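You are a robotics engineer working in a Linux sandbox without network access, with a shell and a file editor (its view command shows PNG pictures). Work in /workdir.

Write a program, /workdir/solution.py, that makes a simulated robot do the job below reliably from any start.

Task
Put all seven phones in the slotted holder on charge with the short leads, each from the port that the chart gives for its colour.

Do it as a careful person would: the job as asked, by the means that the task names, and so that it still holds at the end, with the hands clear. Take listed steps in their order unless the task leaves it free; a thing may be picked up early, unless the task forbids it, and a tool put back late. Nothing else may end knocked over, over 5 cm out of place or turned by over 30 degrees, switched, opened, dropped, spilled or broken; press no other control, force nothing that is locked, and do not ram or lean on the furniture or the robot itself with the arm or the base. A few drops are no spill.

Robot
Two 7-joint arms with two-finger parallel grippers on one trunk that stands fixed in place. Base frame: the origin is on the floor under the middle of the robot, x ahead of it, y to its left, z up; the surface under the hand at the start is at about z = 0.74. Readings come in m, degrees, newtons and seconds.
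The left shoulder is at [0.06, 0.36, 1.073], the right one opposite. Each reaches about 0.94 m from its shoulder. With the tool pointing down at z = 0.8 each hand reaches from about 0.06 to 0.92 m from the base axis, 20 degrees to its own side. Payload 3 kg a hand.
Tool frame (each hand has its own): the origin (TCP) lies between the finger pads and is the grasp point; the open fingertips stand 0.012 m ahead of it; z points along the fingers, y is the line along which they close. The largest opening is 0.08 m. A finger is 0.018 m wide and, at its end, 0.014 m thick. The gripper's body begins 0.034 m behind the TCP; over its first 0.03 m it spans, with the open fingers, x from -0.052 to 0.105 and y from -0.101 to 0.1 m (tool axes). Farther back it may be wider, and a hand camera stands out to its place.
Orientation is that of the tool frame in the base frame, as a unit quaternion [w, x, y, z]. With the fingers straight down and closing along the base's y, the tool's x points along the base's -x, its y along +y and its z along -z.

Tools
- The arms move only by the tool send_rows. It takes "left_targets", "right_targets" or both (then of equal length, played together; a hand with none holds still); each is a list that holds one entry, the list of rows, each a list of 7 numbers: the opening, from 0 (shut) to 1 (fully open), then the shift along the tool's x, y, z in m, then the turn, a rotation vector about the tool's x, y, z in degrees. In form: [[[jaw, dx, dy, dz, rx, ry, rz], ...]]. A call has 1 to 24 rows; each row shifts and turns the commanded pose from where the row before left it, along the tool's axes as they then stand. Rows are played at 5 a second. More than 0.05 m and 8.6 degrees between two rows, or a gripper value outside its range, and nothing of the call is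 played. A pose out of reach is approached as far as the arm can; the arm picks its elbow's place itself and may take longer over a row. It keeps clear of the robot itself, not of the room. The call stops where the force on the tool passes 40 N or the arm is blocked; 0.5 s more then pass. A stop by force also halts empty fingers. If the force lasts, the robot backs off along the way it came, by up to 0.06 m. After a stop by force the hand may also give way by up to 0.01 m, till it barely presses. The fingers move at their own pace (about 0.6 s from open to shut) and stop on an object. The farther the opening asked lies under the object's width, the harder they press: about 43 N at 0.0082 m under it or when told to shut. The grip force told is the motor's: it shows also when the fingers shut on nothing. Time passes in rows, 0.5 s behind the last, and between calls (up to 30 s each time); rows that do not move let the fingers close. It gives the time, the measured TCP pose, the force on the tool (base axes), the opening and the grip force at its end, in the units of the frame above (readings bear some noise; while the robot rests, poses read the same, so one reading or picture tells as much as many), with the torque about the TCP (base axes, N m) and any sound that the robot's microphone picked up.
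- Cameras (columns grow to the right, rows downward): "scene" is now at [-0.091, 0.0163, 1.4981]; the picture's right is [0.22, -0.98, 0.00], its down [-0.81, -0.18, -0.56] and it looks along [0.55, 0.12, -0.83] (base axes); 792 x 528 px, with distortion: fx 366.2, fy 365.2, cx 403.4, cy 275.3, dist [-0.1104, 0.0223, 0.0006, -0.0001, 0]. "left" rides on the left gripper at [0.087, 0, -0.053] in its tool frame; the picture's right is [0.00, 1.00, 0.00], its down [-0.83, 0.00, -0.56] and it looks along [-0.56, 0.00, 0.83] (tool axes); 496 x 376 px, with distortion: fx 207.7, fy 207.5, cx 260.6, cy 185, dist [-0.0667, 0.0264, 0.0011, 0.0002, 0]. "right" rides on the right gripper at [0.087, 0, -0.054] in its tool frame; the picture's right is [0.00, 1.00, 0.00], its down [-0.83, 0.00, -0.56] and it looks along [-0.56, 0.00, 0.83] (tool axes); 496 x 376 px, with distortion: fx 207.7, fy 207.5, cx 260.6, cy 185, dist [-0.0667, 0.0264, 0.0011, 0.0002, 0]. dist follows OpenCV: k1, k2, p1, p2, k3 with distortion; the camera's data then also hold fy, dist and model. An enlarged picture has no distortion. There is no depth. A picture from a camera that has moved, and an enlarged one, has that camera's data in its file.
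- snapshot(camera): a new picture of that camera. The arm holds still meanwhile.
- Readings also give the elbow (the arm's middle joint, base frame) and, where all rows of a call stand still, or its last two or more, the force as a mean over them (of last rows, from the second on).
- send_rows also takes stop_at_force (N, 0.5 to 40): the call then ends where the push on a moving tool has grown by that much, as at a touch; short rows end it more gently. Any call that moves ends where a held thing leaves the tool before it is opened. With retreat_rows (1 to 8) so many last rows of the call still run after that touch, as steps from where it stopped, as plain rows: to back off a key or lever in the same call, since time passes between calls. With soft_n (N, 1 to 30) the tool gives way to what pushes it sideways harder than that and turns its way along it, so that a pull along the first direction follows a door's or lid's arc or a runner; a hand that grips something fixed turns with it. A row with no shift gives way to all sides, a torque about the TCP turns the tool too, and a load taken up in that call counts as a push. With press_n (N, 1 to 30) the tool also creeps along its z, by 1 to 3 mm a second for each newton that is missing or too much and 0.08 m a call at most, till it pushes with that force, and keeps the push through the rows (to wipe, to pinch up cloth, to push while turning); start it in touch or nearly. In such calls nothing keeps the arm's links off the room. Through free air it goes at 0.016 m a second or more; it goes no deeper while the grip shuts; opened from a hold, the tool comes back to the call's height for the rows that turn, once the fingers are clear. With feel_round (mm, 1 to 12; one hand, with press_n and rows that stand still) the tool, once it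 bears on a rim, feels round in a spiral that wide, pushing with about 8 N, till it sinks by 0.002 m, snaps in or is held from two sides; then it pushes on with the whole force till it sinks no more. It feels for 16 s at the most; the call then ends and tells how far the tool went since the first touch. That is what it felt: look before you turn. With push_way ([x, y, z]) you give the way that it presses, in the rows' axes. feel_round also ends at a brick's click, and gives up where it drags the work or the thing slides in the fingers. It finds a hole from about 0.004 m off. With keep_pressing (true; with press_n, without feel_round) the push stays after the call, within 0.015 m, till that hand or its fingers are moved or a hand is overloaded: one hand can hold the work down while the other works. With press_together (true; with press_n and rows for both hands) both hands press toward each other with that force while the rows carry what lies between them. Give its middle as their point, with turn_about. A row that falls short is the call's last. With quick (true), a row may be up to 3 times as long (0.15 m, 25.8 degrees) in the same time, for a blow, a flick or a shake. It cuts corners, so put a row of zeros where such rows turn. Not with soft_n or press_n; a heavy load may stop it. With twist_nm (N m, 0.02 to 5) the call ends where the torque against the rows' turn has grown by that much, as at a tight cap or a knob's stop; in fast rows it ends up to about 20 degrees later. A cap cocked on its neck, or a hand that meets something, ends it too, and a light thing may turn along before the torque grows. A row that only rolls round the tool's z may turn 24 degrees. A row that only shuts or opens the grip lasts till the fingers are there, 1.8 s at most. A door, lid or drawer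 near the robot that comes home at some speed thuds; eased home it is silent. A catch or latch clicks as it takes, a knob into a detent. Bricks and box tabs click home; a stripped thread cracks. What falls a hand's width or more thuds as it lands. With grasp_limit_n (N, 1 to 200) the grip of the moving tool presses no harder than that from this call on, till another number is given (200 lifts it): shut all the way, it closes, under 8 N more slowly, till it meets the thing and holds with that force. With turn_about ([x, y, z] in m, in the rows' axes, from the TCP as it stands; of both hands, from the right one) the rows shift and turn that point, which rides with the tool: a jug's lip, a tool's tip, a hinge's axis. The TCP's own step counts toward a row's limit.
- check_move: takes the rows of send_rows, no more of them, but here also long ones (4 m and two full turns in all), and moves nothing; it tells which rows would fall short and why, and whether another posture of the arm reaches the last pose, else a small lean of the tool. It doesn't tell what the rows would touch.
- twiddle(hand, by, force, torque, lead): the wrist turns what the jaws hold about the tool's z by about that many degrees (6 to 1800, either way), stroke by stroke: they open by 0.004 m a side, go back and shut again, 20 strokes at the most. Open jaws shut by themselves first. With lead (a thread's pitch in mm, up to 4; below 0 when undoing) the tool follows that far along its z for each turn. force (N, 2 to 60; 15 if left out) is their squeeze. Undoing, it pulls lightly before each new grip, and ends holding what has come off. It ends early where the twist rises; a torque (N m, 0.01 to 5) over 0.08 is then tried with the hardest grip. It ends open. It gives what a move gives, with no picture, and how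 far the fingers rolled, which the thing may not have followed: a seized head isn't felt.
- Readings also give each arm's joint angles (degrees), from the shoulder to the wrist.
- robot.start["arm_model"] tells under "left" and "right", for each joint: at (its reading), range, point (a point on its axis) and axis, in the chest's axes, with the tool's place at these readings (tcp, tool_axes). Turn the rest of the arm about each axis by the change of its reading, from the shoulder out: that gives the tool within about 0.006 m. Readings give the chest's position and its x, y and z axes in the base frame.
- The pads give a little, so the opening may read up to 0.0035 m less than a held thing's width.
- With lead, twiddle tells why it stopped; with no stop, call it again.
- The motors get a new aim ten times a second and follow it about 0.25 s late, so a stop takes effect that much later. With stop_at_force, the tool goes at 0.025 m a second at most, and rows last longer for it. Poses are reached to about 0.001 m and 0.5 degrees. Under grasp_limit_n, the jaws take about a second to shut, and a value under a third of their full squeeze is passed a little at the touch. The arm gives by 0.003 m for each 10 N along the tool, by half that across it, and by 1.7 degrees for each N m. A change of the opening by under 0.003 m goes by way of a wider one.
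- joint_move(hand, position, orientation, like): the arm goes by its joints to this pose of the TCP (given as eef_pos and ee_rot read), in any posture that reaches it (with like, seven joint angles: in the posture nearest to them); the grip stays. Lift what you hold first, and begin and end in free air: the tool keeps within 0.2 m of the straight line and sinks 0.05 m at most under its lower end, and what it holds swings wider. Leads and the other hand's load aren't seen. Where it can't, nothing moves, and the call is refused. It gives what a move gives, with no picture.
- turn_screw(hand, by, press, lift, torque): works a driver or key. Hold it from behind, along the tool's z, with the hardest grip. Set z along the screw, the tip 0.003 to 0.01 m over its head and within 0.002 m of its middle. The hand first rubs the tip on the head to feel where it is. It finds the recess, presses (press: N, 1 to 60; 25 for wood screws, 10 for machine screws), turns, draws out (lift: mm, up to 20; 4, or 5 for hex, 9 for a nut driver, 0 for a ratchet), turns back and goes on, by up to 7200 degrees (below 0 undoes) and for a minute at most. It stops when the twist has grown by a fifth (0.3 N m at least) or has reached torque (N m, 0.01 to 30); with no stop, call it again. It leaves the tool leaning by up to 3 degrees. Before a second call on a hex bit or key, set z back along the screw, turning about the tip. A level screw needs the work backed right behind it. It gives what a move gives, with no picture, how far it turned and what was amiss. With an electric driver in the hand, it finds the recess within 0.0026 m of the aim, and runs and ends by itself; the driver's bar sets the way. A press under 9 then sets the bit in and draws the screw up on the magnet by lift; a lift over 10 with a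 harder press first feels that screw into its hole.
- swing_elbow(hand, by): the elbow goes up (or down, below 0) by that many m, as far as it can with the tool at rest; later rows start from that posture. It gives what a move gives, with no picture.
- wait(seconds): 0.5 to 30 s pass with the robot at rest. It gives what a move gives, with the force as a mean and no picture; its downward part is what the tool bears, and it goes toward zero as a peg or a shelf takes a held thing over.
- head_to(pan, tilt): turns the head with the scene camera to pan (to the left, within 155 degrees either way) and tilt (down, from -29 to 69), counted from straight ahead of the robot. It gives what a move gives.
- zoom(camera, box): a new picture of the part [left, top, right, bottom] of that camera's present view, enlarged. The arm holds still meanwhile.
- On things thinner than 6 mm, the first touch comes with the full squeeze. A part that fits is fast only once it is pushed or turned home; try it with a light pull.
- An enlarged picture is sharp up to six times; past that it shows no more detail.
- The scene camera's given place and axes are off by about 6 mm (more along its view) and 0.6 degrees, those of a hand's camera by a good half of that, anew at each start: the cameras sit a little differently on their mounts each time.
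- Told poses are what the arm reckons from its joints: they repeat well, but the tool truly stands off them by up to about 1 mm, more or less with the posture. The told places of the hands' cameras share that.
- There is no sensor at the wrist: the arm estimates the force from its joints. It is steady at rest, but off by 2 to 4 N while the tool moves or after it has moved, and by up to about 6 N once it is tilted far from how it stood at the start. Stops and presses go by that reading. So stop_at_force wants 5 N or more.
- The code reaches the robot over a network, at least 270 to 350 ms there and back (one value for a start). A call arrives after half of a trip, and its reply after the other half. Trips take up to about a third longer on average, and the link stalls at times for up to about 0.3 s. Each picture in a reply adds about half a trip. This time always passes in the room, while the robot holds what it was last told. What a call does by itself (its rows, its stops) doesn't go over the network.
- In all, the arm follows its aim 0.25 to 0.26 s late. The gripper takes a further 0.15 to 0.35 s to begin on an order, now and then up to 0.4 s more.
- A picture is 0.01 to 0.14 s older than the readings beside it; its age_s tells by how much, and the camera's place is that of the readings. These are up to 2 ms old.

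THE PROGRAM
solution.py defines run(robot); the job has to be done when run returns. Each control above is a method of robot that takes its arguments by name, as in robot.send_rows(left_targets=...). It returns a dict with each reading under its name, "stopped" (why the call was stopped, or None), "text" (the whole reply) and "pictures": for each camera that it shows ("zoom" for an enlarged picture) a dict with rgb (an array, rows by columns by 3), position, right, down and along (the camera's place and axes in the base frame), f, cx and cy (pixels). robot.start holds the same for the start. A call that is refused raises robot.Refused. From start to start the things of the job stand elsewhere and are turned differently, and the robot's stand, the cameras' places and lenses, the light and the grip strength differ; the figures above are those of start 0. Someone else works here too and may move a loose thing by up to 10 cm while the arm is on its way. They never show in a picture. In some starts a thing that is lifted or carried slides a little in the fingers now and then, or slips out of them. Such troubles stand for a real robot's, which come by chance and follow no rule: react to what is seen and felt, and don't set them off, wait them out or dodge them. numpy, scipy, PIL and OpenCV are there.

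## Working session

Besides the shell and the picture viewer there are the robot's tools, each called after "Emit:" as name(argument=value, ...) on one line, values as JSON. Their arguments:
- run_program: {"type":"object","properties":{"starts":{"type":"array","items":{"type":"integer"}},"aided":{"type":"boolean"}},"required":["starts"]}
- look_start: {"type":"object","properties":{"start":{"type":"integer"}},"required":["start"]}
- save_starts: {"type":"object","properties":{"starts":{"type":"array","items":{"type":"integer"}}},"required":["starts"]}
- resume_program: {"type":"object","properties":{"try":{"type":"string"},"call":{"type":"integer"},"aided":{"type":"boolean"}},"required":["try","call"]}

Start 0 reads:
t: 0.0
left_eef_pos: [0.5303, 0.3292, 1.0181]
left_ee_rot: [0.0, 0.0, 1.0, 0.0]
left_wrist_force: [0.0, 0.0, 0.0]
left_wrist_torque: [0.0, 0.0, 0.0]
left_width: 0.08
left_grip_force: 0.0
left_joint angles: [-0.5, -9.3, 4.2, 137.5, 0.8, 51.7, 3.1]
left_elbow: [0.0901, 0.3541, 1.3979]
right_eef_pos: [0.6455, -0.1972, 1.0629]
right_ee_rot: [0.0, 0.0, 1.0, 0.001]
right_wrist_force: [0.0, 0.0, 0.0]
right_wrist_torque: [0.0, 0.0, 0.0]
right_width: 0.08
right_grip_force: 0.0
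right_joint angles: [11.3, 10.7, 4.5, 106.0, -0.9, 63.4, 16.1]
right_elbow: [0.1951, -0.3261, 1.368]
chest position: [-0.0001, 0.0, 1.073]
chest axes: [[1.0, 0.0004, 0.0], [-0.0004, 1.0, 0.0], [0.0, 0.0, 1.0]]
head pan, tilt: [12.6, 55.6]
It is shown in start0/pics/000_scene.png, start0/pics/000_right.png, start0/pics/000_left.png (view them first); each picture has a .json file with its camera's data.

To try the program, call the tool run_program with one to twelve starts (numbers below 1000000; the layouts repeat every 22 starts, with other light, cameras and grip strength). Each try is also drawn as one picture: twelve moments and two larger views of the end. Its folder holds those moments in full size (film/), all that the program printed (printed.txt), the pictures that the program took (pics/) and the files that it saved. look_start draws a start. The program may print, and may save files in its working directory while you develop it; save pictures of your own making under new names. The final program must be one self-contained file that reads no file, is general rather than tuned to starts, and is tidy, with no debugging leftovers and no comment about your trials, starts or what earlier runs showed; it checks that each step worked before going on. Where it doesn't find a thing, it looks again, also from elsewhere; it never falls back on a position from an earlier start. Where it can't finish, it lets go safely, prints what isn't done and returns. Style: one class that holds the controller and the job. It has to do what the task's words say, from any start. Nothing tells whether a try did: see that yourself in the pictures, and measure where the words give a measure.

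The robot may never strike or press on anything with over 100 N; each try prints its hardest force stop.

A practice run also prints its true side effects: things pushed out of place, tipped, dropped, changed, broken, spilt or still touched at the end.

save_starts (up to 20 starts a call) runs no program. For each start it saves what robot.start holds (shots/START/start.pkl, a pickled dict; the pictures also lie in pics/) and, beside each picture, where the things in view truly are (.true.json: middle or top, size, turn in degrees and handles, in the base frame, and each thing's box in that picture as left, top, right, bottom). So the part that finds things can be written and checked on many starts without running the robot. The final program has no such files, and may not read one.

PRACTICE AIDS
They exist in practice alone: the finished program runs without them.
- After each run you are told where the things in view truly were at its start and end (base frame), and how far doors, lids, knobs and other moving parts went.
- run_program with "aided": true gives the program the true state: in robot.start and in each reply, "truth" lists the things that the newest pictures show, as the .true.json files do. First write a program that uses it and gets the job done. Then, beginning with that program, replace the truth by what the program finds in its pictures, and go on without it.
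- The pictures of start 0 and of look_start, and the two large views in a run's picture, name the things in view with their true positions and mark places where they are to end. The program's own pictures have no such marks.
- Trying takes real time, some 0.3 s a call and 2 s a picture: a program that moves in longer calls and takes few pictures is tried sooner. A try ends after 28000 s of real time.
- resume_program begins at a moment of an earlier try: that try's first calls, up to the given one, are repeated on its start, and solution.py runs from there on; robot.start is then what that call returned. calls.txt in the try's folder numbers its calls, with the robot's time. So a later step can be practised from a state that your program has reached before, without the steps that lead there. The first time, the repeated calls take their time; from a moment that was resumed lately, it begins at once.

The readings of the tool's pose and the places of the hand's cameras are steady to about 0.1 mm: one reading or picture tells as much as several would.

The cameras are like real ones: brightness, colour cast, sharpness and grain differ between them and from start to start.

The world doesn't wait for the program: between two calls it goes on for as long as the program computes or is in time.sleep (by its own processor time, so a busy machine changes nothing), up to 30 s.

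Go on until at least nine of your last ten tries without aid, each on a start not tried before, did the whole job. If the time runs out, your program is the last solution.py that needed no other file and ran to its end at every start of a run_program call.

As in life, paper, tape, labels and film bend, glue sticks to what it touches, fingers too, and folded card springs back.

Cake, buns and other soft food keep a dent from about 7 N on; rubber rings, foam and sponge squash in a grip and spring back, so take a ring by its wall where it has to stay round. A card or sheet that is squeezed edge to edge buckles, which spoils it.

```bash
cd /workdir; ls -laR . | head -50; cat start0/pics/*.json; nproc; free -g
```

```text
.:
total 16
drwxr-xr-x  4 agent agent 4096 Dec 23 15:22 .
drwxr-xr-x 22 root  root  4096 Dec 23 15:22 ..
drwxr-xr-x  2 agent agent 4096 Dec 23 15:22 pics
drwxr-xr-x  3 agent agent 4096 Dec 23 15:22 start0

./pics:
total 8
drwxr-xr-x 2 agent agent 4096 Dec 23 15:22 .
drwxr-xr-x 4 agent agent 4096 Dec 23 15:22 ..

./start0:
total 12
drwxr-xr-x 3 agent agent 4096 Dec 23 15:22 .
drwxr-xr-x 4 agent agent 4096 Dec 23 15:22 ..
drwxr-xr-x 2 agent agent 4096 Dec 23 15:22 pics

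./start0/pics:
total 1140
drwxr-xr-x 2 agent agent   4096 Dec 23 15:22 .
drwxr-xr-x 3 agent agent   4096 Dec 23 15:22 ..
-rw-r--r-- 1 agent agent    275 Jan  1  1970 000_left.json
-rw-r--r-- 1 agent agent 257192 Jan  1  1970 000_left.png
-rw-r--r-- 1 agent agent    271 Jan  1  1970 000_right.json
-rw-r--r-- 1 agent agent 285466 Jan  1  1970 000_right.png
-rw-r--r-- 1 agent agent    277 Jan  1  1970 000_scene.json
-rw-r--r-- 1 agent agent 600201 Jan  1  1970 000_scene.png
{"position": [0.4438, 0.3299, 1.0712], "right": [0.0012, 1.0, -0.0008], "down": [0.8268, -0.0006, 0.5625], "along": [0.5625, -0.0013, -0.8268], "f": 207.7, "cx": 260.6, "cy": 185.0, "fy": 207.5, "dist": [-0.0667, 0.0264, 0.0011, 0.0002, 0], "model": "radial", "age_s": 0.035}{"position": [0.5584, -0.1974, 1.1175], "right": [0.0005, 1.0, -0.0008], "down": [0.8273, 0.0, 0.5617], "along": [0.5617, -0.001, -0.8273], "f": 207.7, "cx": 260.6, "cy": 185.0, "fy": 207.5, "dist": [-0.0667, 0.0264, 0.0011, 0.0002, 0], "model": "radial", "age_s": 0.038}{"position": [-0.091, 0.0163, 1.4981], "right": [0.2185, -0.9758, 0.0], "down": [-0.8052, -0.1803, -0.5649], "along": [0.5512, 0.1235, -0.8252], "f": 366.2, "cx": 403.4, "cy": 275.3, "fy": 365.2, "dist": [-0.1104, 0.0223, 0.0006, -0.0001, 0], "model": "radial", "age_s": 0.043}2
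               total        used        free      shared  buff/cache   available
Mem:               3           0           3           0           0           3
Swap:              0           0           0
```

View /workdir/start0/pics/000_scene.png

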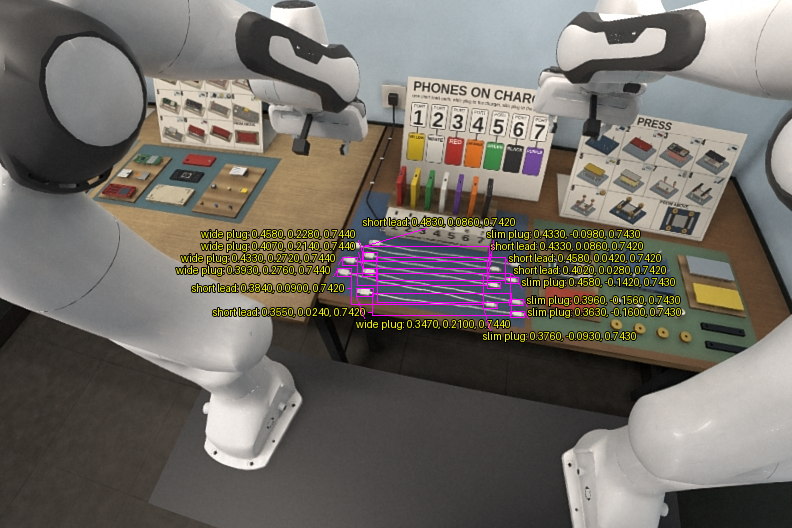

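View /workdir/start0/pics/000_right.png

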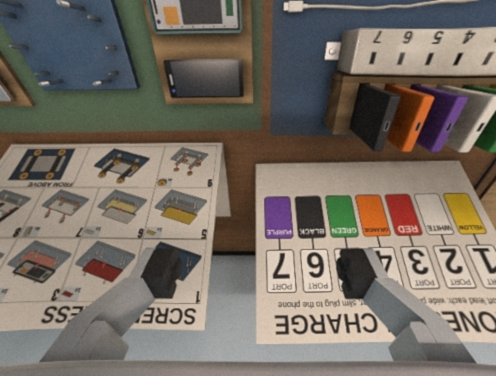

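View /workdir/start0/pics/000_left.png

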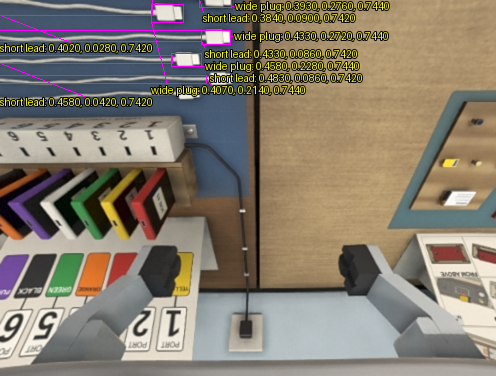

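Emit:
save_starts(starts=[0,1,2,3,4,5,6,7,8,9,10,11,12,13,14,15,16,17,18,19])

```text
shots/0: start.pkl, pics/000_scene.true.json, pics/000_right.true.json, pics/000_left.true.json
shots/1: start.pkl, pics/000_scene.true.json, pics/000_right.true.json, pics/000_left.true.json
shots/2: start.pkl, pics/000_scene.true.json, pics/000_right.true.json, pics/000_left.true.json
shots/3: start.pkl, pics/000_scene.true.json, pics/000_right.true.json, pics/000_left.true.json
shots/4: start.pkl, pics/000_scene.true.json, pics/000_right.true.json, pics/000_left.true.json
shots/5: start.pkl, pics/000_scene.true.json, pics/000_right.true.json, pics/000_left.true.json
shots/6: start.pkl, pics/000_scene.true.json, pics/000_right.true.json, pics/000_left.true.json
shots/7: start.pkl, pics/000_scene.true.json, pics/000_right.true.json, pics/000_left.true.json
shots/8: start.pkl, pics/000_scene.true.json, pics/000_right.true.json, pics/000_left.true.json
shots/9: start.pkl, pics/000_scene.true.json, pics/000_right.true.json, pics/000_left.true.json
shots/10: start.pkl, pics/000_scene.true.json, pics/000_right.true.json, pics/000_left.true.json
shots/11: start.pkl, pics/000_scene.true.json, pics/000_right.true.json, pics/000_left.true.json
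shots/12: start.pkl, pics/000_scene.true.json, pics/000_right.true.json, pics/000_left.true.json
shots/13: start.pkl, pics/000_scene.true.json, pics/000_right.true.json, pics/000_left.true.json
shots/14: start.pkl, pics/000_scene.true.json, pics/000_right.true.json, pics/000_left.true.json
shots/15: start.pkl, pics/000_scene.true.json, pics/000_right.true.json, pics/000_left.true.json
shots/16: start.pkl, pics/000_scene.true.json, pics/000_right.true.json, pics/000_left.true.json
shots/17: start.pkl, pics/000_scene.true.json, pics/000_right.true.json, pics/000_left.true.json
shots/18: start.pkl, pics/000_scene.true.json, pics/000_right.true.json, pics/000_left.true.json
shots/19: start.pkl, pics/000_scene.true.json, pics/000_right.true.json, pics/000_left.true.json
```

Emit:
look_start(start=1)

```text
t: 0.0
left_eef_pos: [0.4459, 0.3781, 1.1094]
left_ee_rot: [0.0, 0.0, 1.0, 0.0]
left_wrist_force: [0.0, 0.0, 0.0]
left_wrist_torque: [0.0, 0.0, 0.0]
left_width: 0.0799
left_grip_force: 0.1
left_joint angles: [0.3, -30.2, -2.6, 142.8, -1.4, 67.5, -1.4]
left_elbow: [-0.028, 0.364, 1.3872]
right_eef_pos: [0.4838, -0.0344, 1.0273]
right_ee_rot: [0.0, 0.0, 1.0, 0.0]
right_wrist_force: [0.0, 0.0, 0.0]
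right_wrist_torque: [0.0, 0.0, 0.0]
right_width: 0.0799
right_grip_force: 0.0
right_joint angles: [28.2, 0.5, 9.3, 124.7, -0.1, 54.8, 37.6]
right_elbow: [0.128, -0.3081, 1.3881]
chest position: [-0.0001, 0.0001, 1.073]
chest axes: [[1.0, 0.0004, 0.0], [-0.0004, 1.0, 0.0], [0.0, 0.0, 1.0]]
head pan, tilt: [16.7, 54.7]
pictures: runs/002_start1/pics/000_scene.png, runs/002_start1/pics/000_right.png, runs/002_start1/pics/000_left.png
```

```bash
cd /workdir; cat shots/0/pics/000_scene.true.json; echo; cat shots/0/pics/000_right.true.json; echo; cat shots/0/pics/000_left.true.json; python3 -c "
import pickle
s=pickle.load(open('shots/0/start.pkl','rb'))
for k,v in s.items():
    if k!='pictures': print(k, v)
for k,v in s['pictures'].items(): print(k,{a:(b if a!='rgb' else b.shape) for a,b in v.items()})
"; python3 -V; pip list 2>/dev/null
```

```text
{"time_s": 0.0, "things": [{"name": "short lead", "centre": [0.355, 0.024, 0.742], "corners": [[0.348, 0.193, 0.744], [0.363, -0.145, 0.743], [0.363, -0.145, 0.743], [0.348, 0.193, 0.744]], "top_z": 0.744, "box": [372, 293, 511, 315]}, {"name": "wide plug", "centre": [0.347, 0.21, 0.744], "size": [0.008, 0.016, 0.038], "yaw": 91.0, "tilt": 90, "foot_top_z": [0.74, 0.748], "box": [356, 288, 373, 296]}, {"name": "slim plug", "centre": [0.363, -0.16, 0.743], "size": [0.007, 0.012, 0.034], "yaw": 94.0, "tilt": 90, "foot_top_z": [0.74, 0.747], "box": [510, 311, 524, 317]}, {"name": "short lead", "centre": [0.384, 0.09, 0.742], "corners": [[0.377, -0.079, 0.743], [0.377, -0.079, 0.743], [0.392, 0.259, 0.744], [0.392, 0.259, 0.744]], "top_z": 0.744, "box": [351, 273, 483, 304]}, {"name": "wide plug", "centre": [0.393, 0.276, 0.744], "size": [0.008, 0.016, 0.038], "yaw": 86.0, "tilt": 90, "foot_top_z": [0.74, 0.748], "box": [337, 268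, 351, 276]}, {"name": "slim plug", "centre": [0.376, -0.093, 0.743], "size": [0.007, 0.012, 0.034], "yaw": 88.0, "tilt": 90, "foot_top_z": [0.74, 0.747], "box": [483, 302, 497, 308]}, {"name": "short lead", "centre": [0.402, 0.028, 0.742], "corners": [[0.397, -0.141, 0.743], [0.397, -0.141, 0.743], [0.407, 0.197, 0.744], [0.407, 0.197, 0.744]], "top_z": 0.744, "box": [377, 273, 510, 302]}, {"name": "wide plug", "centre": [0.407, 0.214, 0.744], "size": [0.008, 0.016, 0.038], "yaw": 87.0, "tilt": 90, "foot_top_z": [0.74, 0.748], "box": [362, 268, 377, 276]}, {"name": "slim plug", "centre": [0.396, -0.156, 0.743], "size": [0.007, 0.012, 0.034], "yaw": 89.0, "tilt": 90, "foot_top_z": [0.74, 0.747], "box": [509, 299, 523, 305]}, {"name": "short lead", "centre": [0.433, 0.086, 0.742], "corners": [[0.433, 0.255, 0.744], [0.433, -0.083, 0.743], [0.433, -0.083, 0.743], [0.433, 0.255, 0.744]], "top_z": 0.744, "box": [357, 261, 487, 285]}, {"name": "wide plug", "centre": [0.433, 0.272, 0.744], "size": [0.008, 0.016, 0.038], "yaw": 88.0, "tilt": 90, "foot_top_z": [0.74, 0.748], "box": [342, 257, 357, 265]}, {"name": "slim plug", "centre": [0.433, -0.098, 0.743], "size": [0.007, 0.012, 0.034], "yaw": 93.0, "tilt": 90, "foot_top_z": [0.74, 0.747], "box": [487, 282, 500, 288]}, {"name": "short lead", "centre": [0.458, 0.042, 0.742], "corners": [[0.458, 0.211, 0.744], [0.458, -0.127, 0.743], [0.458, -0.127, 0.743], [0.458, 0.211, 0.744]], "top_z": 0.744, "box": [376, 257, 505, 280]}, {"name": "wide plug", "centre": [0.458, 0.228, 0.744], "size": [0.008, 0.016, 0.038], "yaw": 88.0, "tilt": 90, "foot_top_z": [0.74, 0.748], "box": [362, 252, 377, 260]}, {"name": "slim plug", "centre": [0.458, -0.142, 0.743], "size": [0.007, 0.012, 0.034], "yaw": 93.0, "tilt": 90, "foot_top_z": [0.74, 0.747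], "box": [505, 277, 518, 283]}, {"name": "short lead", "centre": [0.483, 0.086, 0.742], "corners": [[0.483, 0.255, 0.744], [0.483, -0.083, 0.743], [0.483, -0.083, 0.743], [0.483, 0.255, 0.744]], "top_z": 0.744, "box": [363, 246, 489, 268]}]}
{"time_s": 0.0, "things": [{"name": "short lead", "centre": [0.355, 0.024, 0.742], "corners": [[0.348, 0.193, 0.744], [0.363, -0.145, 0.743], [0.363, -0.145, 0.743], [0.348, 0.193, 0.744]], "top_z": 0.744}, {"name": "wide plug", "centre": [0.347, 0.21, 0.744], "size": [0.008, 0.016, 0.038], "yaw": 91.0, "tilt": 90, "foot_top_z": [0.74, 0.748]}, {"name": "slim plug", "centre": [0.363, -0.16, 0.743], "size": [0.007, 0.012, 0.034], "yaw": 94.0, "tilt": 90, "foot_top_z": [0.74, 0.747]}, {"name": "short lead", "centre": [0.384, 0.09, 0.742], "corners": [[0.377, -0.079, 0.743], [0.377, -0.079, 0.743], [0.392, 0.259, 0.744], [0.392, 0.259, 0.744]], "top_z": 0.744}, {"name": "wide plug", "centre": [0.393, 0.276, 0.744], "size": [0.008, 0.016, 0.038], "yaw": 86.0, "tilt": 90, "foot_top_z": [0.74, 0.748]}, {"name": "slim plug", "centre": [0.376, -0.093, 0.743], "size": [0.007, 0.012, 0.034], "yaw": 88.0, "tilt": 90, "foot_top_z": [0.74, 0.747]}, {"name": "short lead", "centre": [0.402, 0.028, 0.742], "corners": [[0.397, -0.141, 0.743], [0.397, -0.141, 0.743], [0.407, 0.197, 0.744], [0.407, 0.197, 0.744]], "top_z": 0.744}, {"name": "wide plug", "centre": [0.407, 0.214, 0.744], "size": [0.008, 0.016, 0.038], "yaw": 87.0, "tilt": 90, "foot_top_z": [0.74, 0.748]}, {"name": "slim plug", "centre": [0.396, -0.156, 0.743], "size": [0.007, 0.012, 0.034], "yaw": 89.0, "tilt": 90, "foot_top_z": [0.74, 0.747]}, {"name": "short lead", "centre": [0.433, 0.086, 0.742], "corners": [[0.433, 0.255, 0.744], [0.433, -0.083, 0.743], [0.433, -0.083, 0.743], [0.433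, 0.255, 0.744]], "top_z": 0.744}, {"name": "wide plug", "centre": [0.433, 0.272, 0.744], "size": [0.008, 0.016, 0.038], "yaw": 88.0, "tilt": 90, "foot_top_z": [0.74, 0.748]}, {"name": "slim plug", "centre": [0.433, -0.098, 0.743], "size": [0.007, 0.012, 0.034], "yaw": 93.0, "tilt": 90, "foot_top_z": [0.74, 0.747]}, {"name": "short lead", "centre": [0.458, 0.042, 0.742], "corners": [[0.458, 0.211, 0.744], [0.458, -0.127, 0.743], [0.458, -0.127, 0.743], [0.458, 0.211, 0.744]], "top_z": 0.744}, {"name": "wide plug", "centre": [0.458, 0.228, 0.744], "size": [0.008, 0.016, 0.038], "yaw": 88.0, "tilt": 90, "foot_top_z": [0.74, 0.748]}, {"name": "slim plug", "centre": [0.458, -0.142, 0.743], "size": [0.007, 0.012, 0.034], "yaw": 93.0, "tilt": 90, "foot_top_z": [0.74, 0.747]}, {"name": "short lead", "centre": [0.483, 0.086, 0.742], "corners": [[0.483, 0.255, 0.744], [0.483, -0.083, 0.743], [0.483, -0.083, 0.743], [0.483, 0.255, 0.744]], "top_z": 0.744}]}
{"time_s": 0.0, "things": [{"name": "short lead", "centre": [0.355, 0.024, 0.742], "corners": [[0.348, 0.193, 0.744], [0.363, -0.145, 0.743], [0.363, -0.145, 0.743], [0.348, 0.193, 0.744]], "top_z": 0.744}, {"name": "wide plug", "centre": [0.347, 0.21, 0.744], "size": [0.008, 0.016, 0.038], "yaw": 91.0, "tilt": 90, "foot_top_z": [0.74, 0.748]}, {"name": "slim plug", "centre": [0.363, -0.16, 0.743], "size": [0.007, 0.012, 0.034], "yaw": 94.0, "tilt": 90, "foot_top_z": [0.74, 0.747]}, {"name": "short lead", "centre": [0.384, 0.09, 0.742], "corners": [[0.377, -0.079, 0.743], [0.377, -0.079, 0.743], [0.392, 0.259, 0.744], [0.392, 0.259, 0.744]], "top_z": 0.744, "box": [-13, -22, 199, -1]}, {"name": "wide plug", "centre": [0.393, 0.276, 0.744], "size": [0.008, 0.016, 0.038], "yaw": 86.0, "tilt": 90, "foot_top_z": [0.74, 0.748], "box":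 [199, -11, 231, 7]}, {"name": "slim plug", "centre": [0.376, -0.093, 0.743], "size": [0.007, 0.012, 0.034], "yaw": 88.0, "tilt": 90, "foot_top_z": [0.74, 0.747]}, {"name": "short lead", "centre": [0.402, 0.028, 0.742], "corners": [[0.397, -0.141, 0.743], [0.397, -0.141, 0.743], [0.407, 0.197, 0.744], [0.407, 0.197, 0.744]], "top_z": 0.744, "box": [-11, -4, 152, 15]}, {"name": "wide plug", "centre": [0.407, 0.214, 0.744], "size": [0.008, 0.016, 0.038], "yaw": 87.0, "tilt": 90, "foot_top_z": [0.74, 0.748], "box": [151, 4, 183, 22]}, {"name": "slim plug", "centre": [0.396, -0.156, 0.743], "size": [0.007, 0.012, 0.034], "yaw": 89.0, "tilt": 90, "foot_top_z": [0.74, 0.747]}, {"name": "short lead", "centre": [0.433, 0.086, 0.742], "corners": [[0.433, 0.255, 0.744], [0.433, -0.083, 0.743], [0.433, -0.083, 0.743], [0.433, 0.255, 0.744]], "top_z": 0.744, "box": [-7, 30, 201, 41]}, {"name": "wide plug", "centre": [0.433, 0.272, 0.744], "size": [0.008, 0.016, 0.038], "yaw": 88.0, "tilt": 90, "foot_top_z": [0.74, 0.748], "box": [201, 30, 230, 44]}, {"name": "slim plug", "centre": [0.433, -0.098, 0.743], "size": [0.007, 0.012, 0.034], "yaw": 93.0, "tilt": 90, "foot_top_z": [0.74, 0.747]}, {"name": "short lead", "centre": [0.458, 0.042, 0.742], "corners": [[0.458, 0.211, 0.744], [0.458, -0.127, 0.743], [0.458, -0.127, 0.743], [0.458, 0.211, 0.744]], "top_z": 0.744, "box": [-4, 55, 172, 63]}, {"name": "wide plug", "centre": [0.458, 0.228, 0.744], "size": [0.008, 0.016, 0.038], "yaw": 88.0, "tilt": 90, "foot_top_z": [0.74, 0.748], "box": [171, 53, 201, 66]}, {"name": "slim plug", "centre": [0.458, -0.142, 0.743], "size": [0.007, 0.012, 0.034], "yaw": 93.0, "tilt": 90, "foot_top_z": [0.74, 0.747]}, {"name": "short lead", "centre": [0.483, 0.086, 0.742], "corners": [[0.483, 0.255, 0.744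], [0.483, -0.083, 0.743], [0.483, -0.083, 0.743], [0.483, 0.255, 0.744]], "top_z": 0.744, "box": [-3, 75, 206, 83]}]}stopped None
text t: 0.0
left_eef_pos: [0.5303, 0.3292, 1.0181]
left_ee_rot: [0.0, 0.0, 1.0, 0.0]
left_wrist_force: [0.0, 0.0, 0.0]
left_wrist_torque: [0.0, 0.0, 0.0]
left_width: 0.08
left_grip_force: 0.0
left_joint angles: [-0.5, -9.3, 4.2, 137.5, 0.8, 51.7, 3.1]
left_elbow: [0.0901, 0.3541, 1.3979]
right_eef_pos: [0.6455, -0.1972, 1.0629]
right_ee_rot: [0.0, 0.0, 1.0, 0.001]
right_wrist_force: [0.0, 0.0, 0.0]
right_wrist_torque: [0.0, 0.0, 0.0]
right_width: 0.08
right_grip_force: 0.0
right_joint angles: [11.3, 10.7, 4.5, 106.0, -0.9, 63.4, 16.1]
right_elbow: [0.1951, -0.3261, 1.368]
chest position: [-0.0001, 0.0, 1.073]
chest axes: [[1.0, 0.0004, 0.0], [-0.0004, 1.0, 0.0], [0.0, 0.0, 1.0]]
head pan, tilt: [12.6, 55.6]
t 0.0
left_eef_pos [0.5303, 0.3292, 1.0181]
left_ee_rot [0.0, 0.0, 1.0, 0.0]
left_wrist_force [0.0, 0.0, 0.0]
left_wrist_torque [0.0, 0.0, 0.0]
left_width 0.08
left_grip_force 0.0
left_joint angles [-0.5, -9.3, 4.2, 137.5, 0.8, 51.7, 3.1]
left_elbow [0.0901, 0.3541, 1.3979]
right_eef_pos [0.6455, -0.1972, 1.0629]
right_ee_rot [0.0, 0.0, 1.0, 0.001]
right_wrist_force [0.0, 0.0, 0.0]
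right_wrist_torque [0.0, 0.0, 0.0]
right_width 0.08
right_grip_force 0.0
right_joint angles [11.3, 10.7, 4.5, 106.0, -0.9, 63.4, 16.1]
right_elbow [0.1951, -0.3261, 1.368]
chest position [-0.0001, 0.0, 1.073]
chest axes [[1.0, 0.0004, 0.0], [-0.0004, 1.0, 0.0], [0.0, 0.0, 1.0]]
head pan, tilt [12.6, 55.6]
arm_model {'left': {'at': [-0.49, -9.26, 4.22, 137.49, 0.82, 51.7, 3.12], 'range': [[-164.0, 164.0], [-99.0, 99.0], [-164.0, 164.0], [6.0, 174.0], [-164.0, 164.0], [-33.0, 179.0], [-209.0, 119.0]], 'point': [[0.06, 0.36, 0.0], [0.06, 0.36, 0.0], [0.0092, 0.3596, 0.3119], [0.0904, 0.3542, 0.3251], [0.4424, 0.3336, 0.1521], [0.4424, 0.3336, 0.1521], [0.5304, 0.3288, 0.0452]], 'axis': [[0.0, 0.0, -1.0], [-0.0086, 1.0, 0.0], [0.1608, 0.0014, -0.987], [0.0641, 0.9979, 0.0118], [-0.784, 0.043, 0.6192], [0.0553, 0.9985, 0.0007], [-0.0007, -0.0006, 1.0]], 'slides': [False, False, False, False, False, False, False], 'tcp': [0.5304, 0.3289, -0.0548], 'tool_axes': [[-1.0, 0.0008, -0.0007], [0.0008, 1.0, 0.0006], [0.0007, 0.0006, -1.0]]}, 'right': {'at': [11.3, 10.65, 4.47, 106.01, -0.86, 63.38, 16.1], 'range': [[-164.0, 164.0], [-99.0, 99.0], [-164.0, 164.0], [6.0, 174.0], [-164.0, 164.0], [-33.0, 179.0], [-209.0, 119.0]], 'point': [[0.06, -0.36, 0.0], [0.06, -0.36, 0.0], [0.1173, -0.3486, 0.3106], [0.1953, -0.3264, 0.2954], [0.561, -0.2222, 0.197], [0.561, -0.2222, 0.197], [0.6455, -0.1977, 0.09]], 'axis': [[0.0, 0.0, 1.0], [-0.1959, 0.9806, 0.0], [0.1812, 0.0362, 0.9828], [-0.2705, 0.9626, 0.0144], [0.8589, 0.2481, -0.4481], [-0.277, 0.9609, 0.001], [-0.0003, 0.0009, -1.0]], 'slides': [False, False, False, False, False, False, False], 'tcp': [0.6455, -0.1976, -0.01], 'tool_axes': [[-1.0, 0.0003, 0.0003], [0.0003, 1.0, 0.0009], [-0.0003, 0.0009, -1.0]]}}
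scene {'position': array([-0.091 ,  0.0163,  1.4981]), 'right': array([ 0.2185, -0.9758,  0.    ]), 'down': array([-0.8052, -0.1803, -0.5649]), 'along': array([ 0.5512,  0.1235, -0.8252]), 'f': 366.2, 'cx': 403.4, 'cy': 275.3, 'fy': 365.2, 'dist': array([-1.104e-01,  2.230e-02,  6.000e-04, -1.000e-04,  0.000e+00]), 'model': 'radial', 'age_s': 0.043, 'rgb': (528, 792, 3)}
right {'position': array([ 0.5584, -0.1974,  1.1175]), 'right': array([ 5.e-04,  1.e+00, -8.e-04]), 'down': array([0.8273, 0.    , 0.5617]), 'along': array([ 0.5617, -0.001 , -0.8273]), 'f': 207.7, 'cx': 260.6, 'cy': 185.0, 'fy': 207.5, 'dist': array([-0.0667,  0.0264,  0.0011,  0.0002,  0.    ]), 'model': 'radial', 'age_s': 0.038, 'rgb': (376, 496, 3)}
left {'position': array([0.4438, 0.3299, 1.0712]), 'right': array([ 1.2e-03,  1.0e+00, -8.0e-04]), 'down': array([ 8.268e-01, -6.000e-04,  5.625e-01]), 'along': array([ 0.5625, -0.0013, -0.8268]), 'f': 207.7, 'cx': 260.6, 'cy': 185.0, 'fy': 207.5, 'dist': array([-0.0667,  0.0264,  0.0011,  0.0002,  0.    ]), 'model': 'radial', 'age_s': 0.035, 'rgb': (376, 496, 3)}
Python 3.13.15
```

View /workdir/shots/1/pics/000_scene.png

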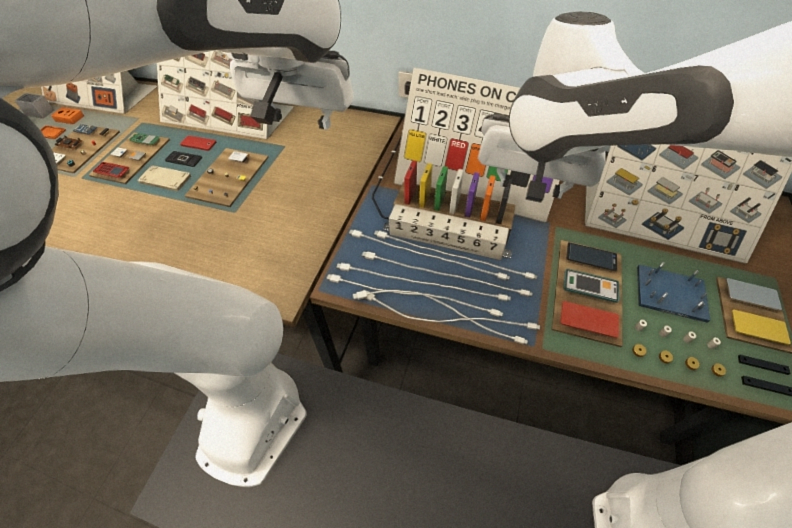

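```bash
cd /workdir; mkdir -p viz; cat > mont.py <<'E'
import pickle, numpy as np, cv2, json
from PIL import Image
def proj(cam,P):
    P=np.atleast_2d(P)-cam['position']
    c=np.stack([P@cam['right'],P@cam['down'],P@cam['along']],1)
    x=c[:,0]/c[:,2];y=c[:,1]/c[:,2]
    k1,k2,p1,p2,k3=cam.get('dist',np.zeros(5))
    r=x*x+y*y;d=1+k1*r+k2*r*r+k3*r**3
    xd=x*d+2*p1*x*y+p2*(r+2*x*x);yd=y*d+p1*(r+2*y*y)+2*p2*x*y
    return np.stack([xd*cam['f']+cam['cx'],yd*cam.get('fy',cam['f'])+cam['cy']],1)
ims=[]
for s in range(20):
    st=pickle.load(open(f'shots/{s}/start.pkl','rb'))
    cam=st['pictures']['scene']
    tr=json.load(open(f'shots/{s}/pics/000_scene.true.json'))['things']
    c=np.mean([t['centre'] for t in tr],0)+[0.1,0,0]
    u=proj(cam,c)[0]
    im=cam['rgb']
    x0=int(np.clip(u[0]-130,0,792-260));y0=int(np.clip(u[1]-170,0,528-290))
    cr=cv2.resize(im[y0:y0+290,x0:x0+260],None,fx=2,fy=2,interpolation=cv2.INTER_CUBIC)
    cv2.putText(cr,str(s),(5,30),0,1,(255,0,0),2)
    ims.append(cr)
    print(s,len(tr),np.round(c,3),st['left_eef_pos'],st['right_eef_pos'],st['head pan, tilt'],cam['position'], st['chest position'])
for k in range(0,20,6):
    g=ims[k:k+6]
    while len(g)<6:g.append(np.zeros_like(ims[0]))
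    Image.fromarray(np.vstack([np.hstack(g[:3]),np.hstack(g[3:])])).save(f'viz/m{k}.png')
E
python3 mont.py
```

```text
0 16 [0.511 0.057 0.743] [0.5303, 0.3292, 1.0181] [0.6455, -0.1972, 1.0629] [12.6, 55.6] [-0.091   0.0163  1.4981] [-0.0001, 0.0, 1.073]
1 16 [0.499 0.107 0.744] [0.4459, 0.3781, 1.1094] [0.4838, -0.0344, 1.0273] [16.7, 54.7] [-0.0914  0.0218  1.4993] [-0.0001, 0.0001, 1.073]
2 16 [ 0.509 -0.095  0.743] [0.5841, 0.0977, 1.1018] [0.4919, -0.3503, 1.0087] [-11.5, 54.0] [-0.0844 -0.0163  1.4935] [0.0001, -0.0001, 1.073]
3 16 [ 0.553 -0.044  0.743] [0.5847, 0.1567, 1.0519] [0.5117, -0.2236, 1.087] [-7.6, 52.4] [-0.0864 -0.0104  1.5023] [-0.0, -0.0, 1.073]
4 16 [0.514 0.065 0.743] [0.621, 0.2973, 1.0165] [0.5395, -0.1163, 1.056] [5.8, 53.0] [-0.0867  0.0079  1.5016] [0.0001, -0.0001, 1.0728]
5 16 [ 0.608 -0.047  0.743] [0.4915, 0.1544, 1.0246] [0.5146, -0.2963, 1.0246] [-10.7, 50.8] [-0.0854 -0.0148  1.5045] [-0.0, -0.0001, 1.073]
6 16 [ 0.607 -0.032  0.743] [0.5538, 0.1436, 1.031] [0.5255, -0.2168, 1.0922] [-3.6, 48.5] [-0.0819 -0.0051  1.5077] [-0.0001, -0.0003, 1.073]
7 16 [0.508 0.057 0.743] [0.4946, 0.2548, 1.0051] [0.6015, -0.1413, 1.016] [-0.9, 53.7] [-8.7100e-02 -1.2000e-03  1.5006e+00] [-0.0, 0.0001, 1.0729]
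8 16 [0.51  0.05  0.743] [0.5648, 0.2781, 1.0119] [0.5729, -0.1022, 1.0041] [12.5, 55.4] [-0.0908  0.0162  1.4983] [0.0001, -0.0001, 1.073]
9 16 [ 0.61  -0.03   0.743] [0.5058, 0.1129, 1.0513] [0.5065, -0.3172, 1.0504] [-7.9, 50.8] [-0.0848 -0.0111  1.5045] [-0.0001, -0.0001, 1.073]
10 16 [ 0.658 -0.036  0.743] [0.5249, 0.2037, 1.068] [0.5463, -0.2717, 1.0082] [-8.5, 48.5] [-0.0827 -0.0122  1.5078] [-0.0002, 0.0, 1.073]
11 16 [ 0.505 -0.041  0.743] [0.6507, 0.2294, 1.0448] [0.505, -0.3447, 1.0189] [1.2, 53.5] [-0.0869  0.0017  1.5008] [0.0, 0.0001, 1.0729]
12 16 [0.662 0.01  0.743] [0.4901, 0.263, 1.0182] [0.5261, -0.259, 1.0797] [-4.3, 47.5] [-0.081  -0.0062  1.5093] [0.0001, 0.0001, 1.0732]
13 16 [0.655 0.063 0.743] [0.4826, 0.298, 1.0352] [0.6083, -0.1431, 1.0122] [5.8, 47.2] [-0.0809  0.0084  1.5096] [-0.0001, -0.0002, 1.0728]
14 16 [0.51  0.052 0.743] [0.4492, 0.2866, 1.0662] [0.5221, -0.2055, 1.1088] [7.7, 53.8] [-0.0878  0.0103  1.5004] [0.0001, 0.0001, 1.0729]
15 16 [0.507 0.108 0.743] [0.4358, 0.2707, 1.0924] [0.6244, -0.1546, 1.0956] [17.0, 54.9] [-0.0917  0.0221  1.499 ] [-0.0, 0.0001, 1.073]
16 16 [0.51  0.061 0.743] [0.5659, 0.3158, 1.0693] [0.5568, -0.1486, 1.0665] [7.1, 52.9] [-0.0868  0.0096  1.5015] [0.0001, 0.0001, 1.0729]
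17 16 [0.499 0.052 0.743] [0.5582, 0.4022, 1.0859] [0.511, -0.1529, 1.013] [-2.4, 55.5] [-0.0892 -0.0032  1.4981] [-0.0, -0.0, 1.0729]
18 16 [0.613 0.054 0.743] [0.5159, 0.2633, 1.093] [0.5475, -0.1145, 1.0807] [-0.1, 48.3] [-8.160e-02 -2.000e-04  1.508e+00] [-0.0001, 0.0001, 1.0731]
19 16 [0.616 0.054 0.743] [0.5699, 0.3066, 1.0359] [0.5057, -0.1976, 1.0718] [6.5, 48.6] [-0.0824  0.0092  1.5076] [0.0, -0.0001, 1.0731]
```

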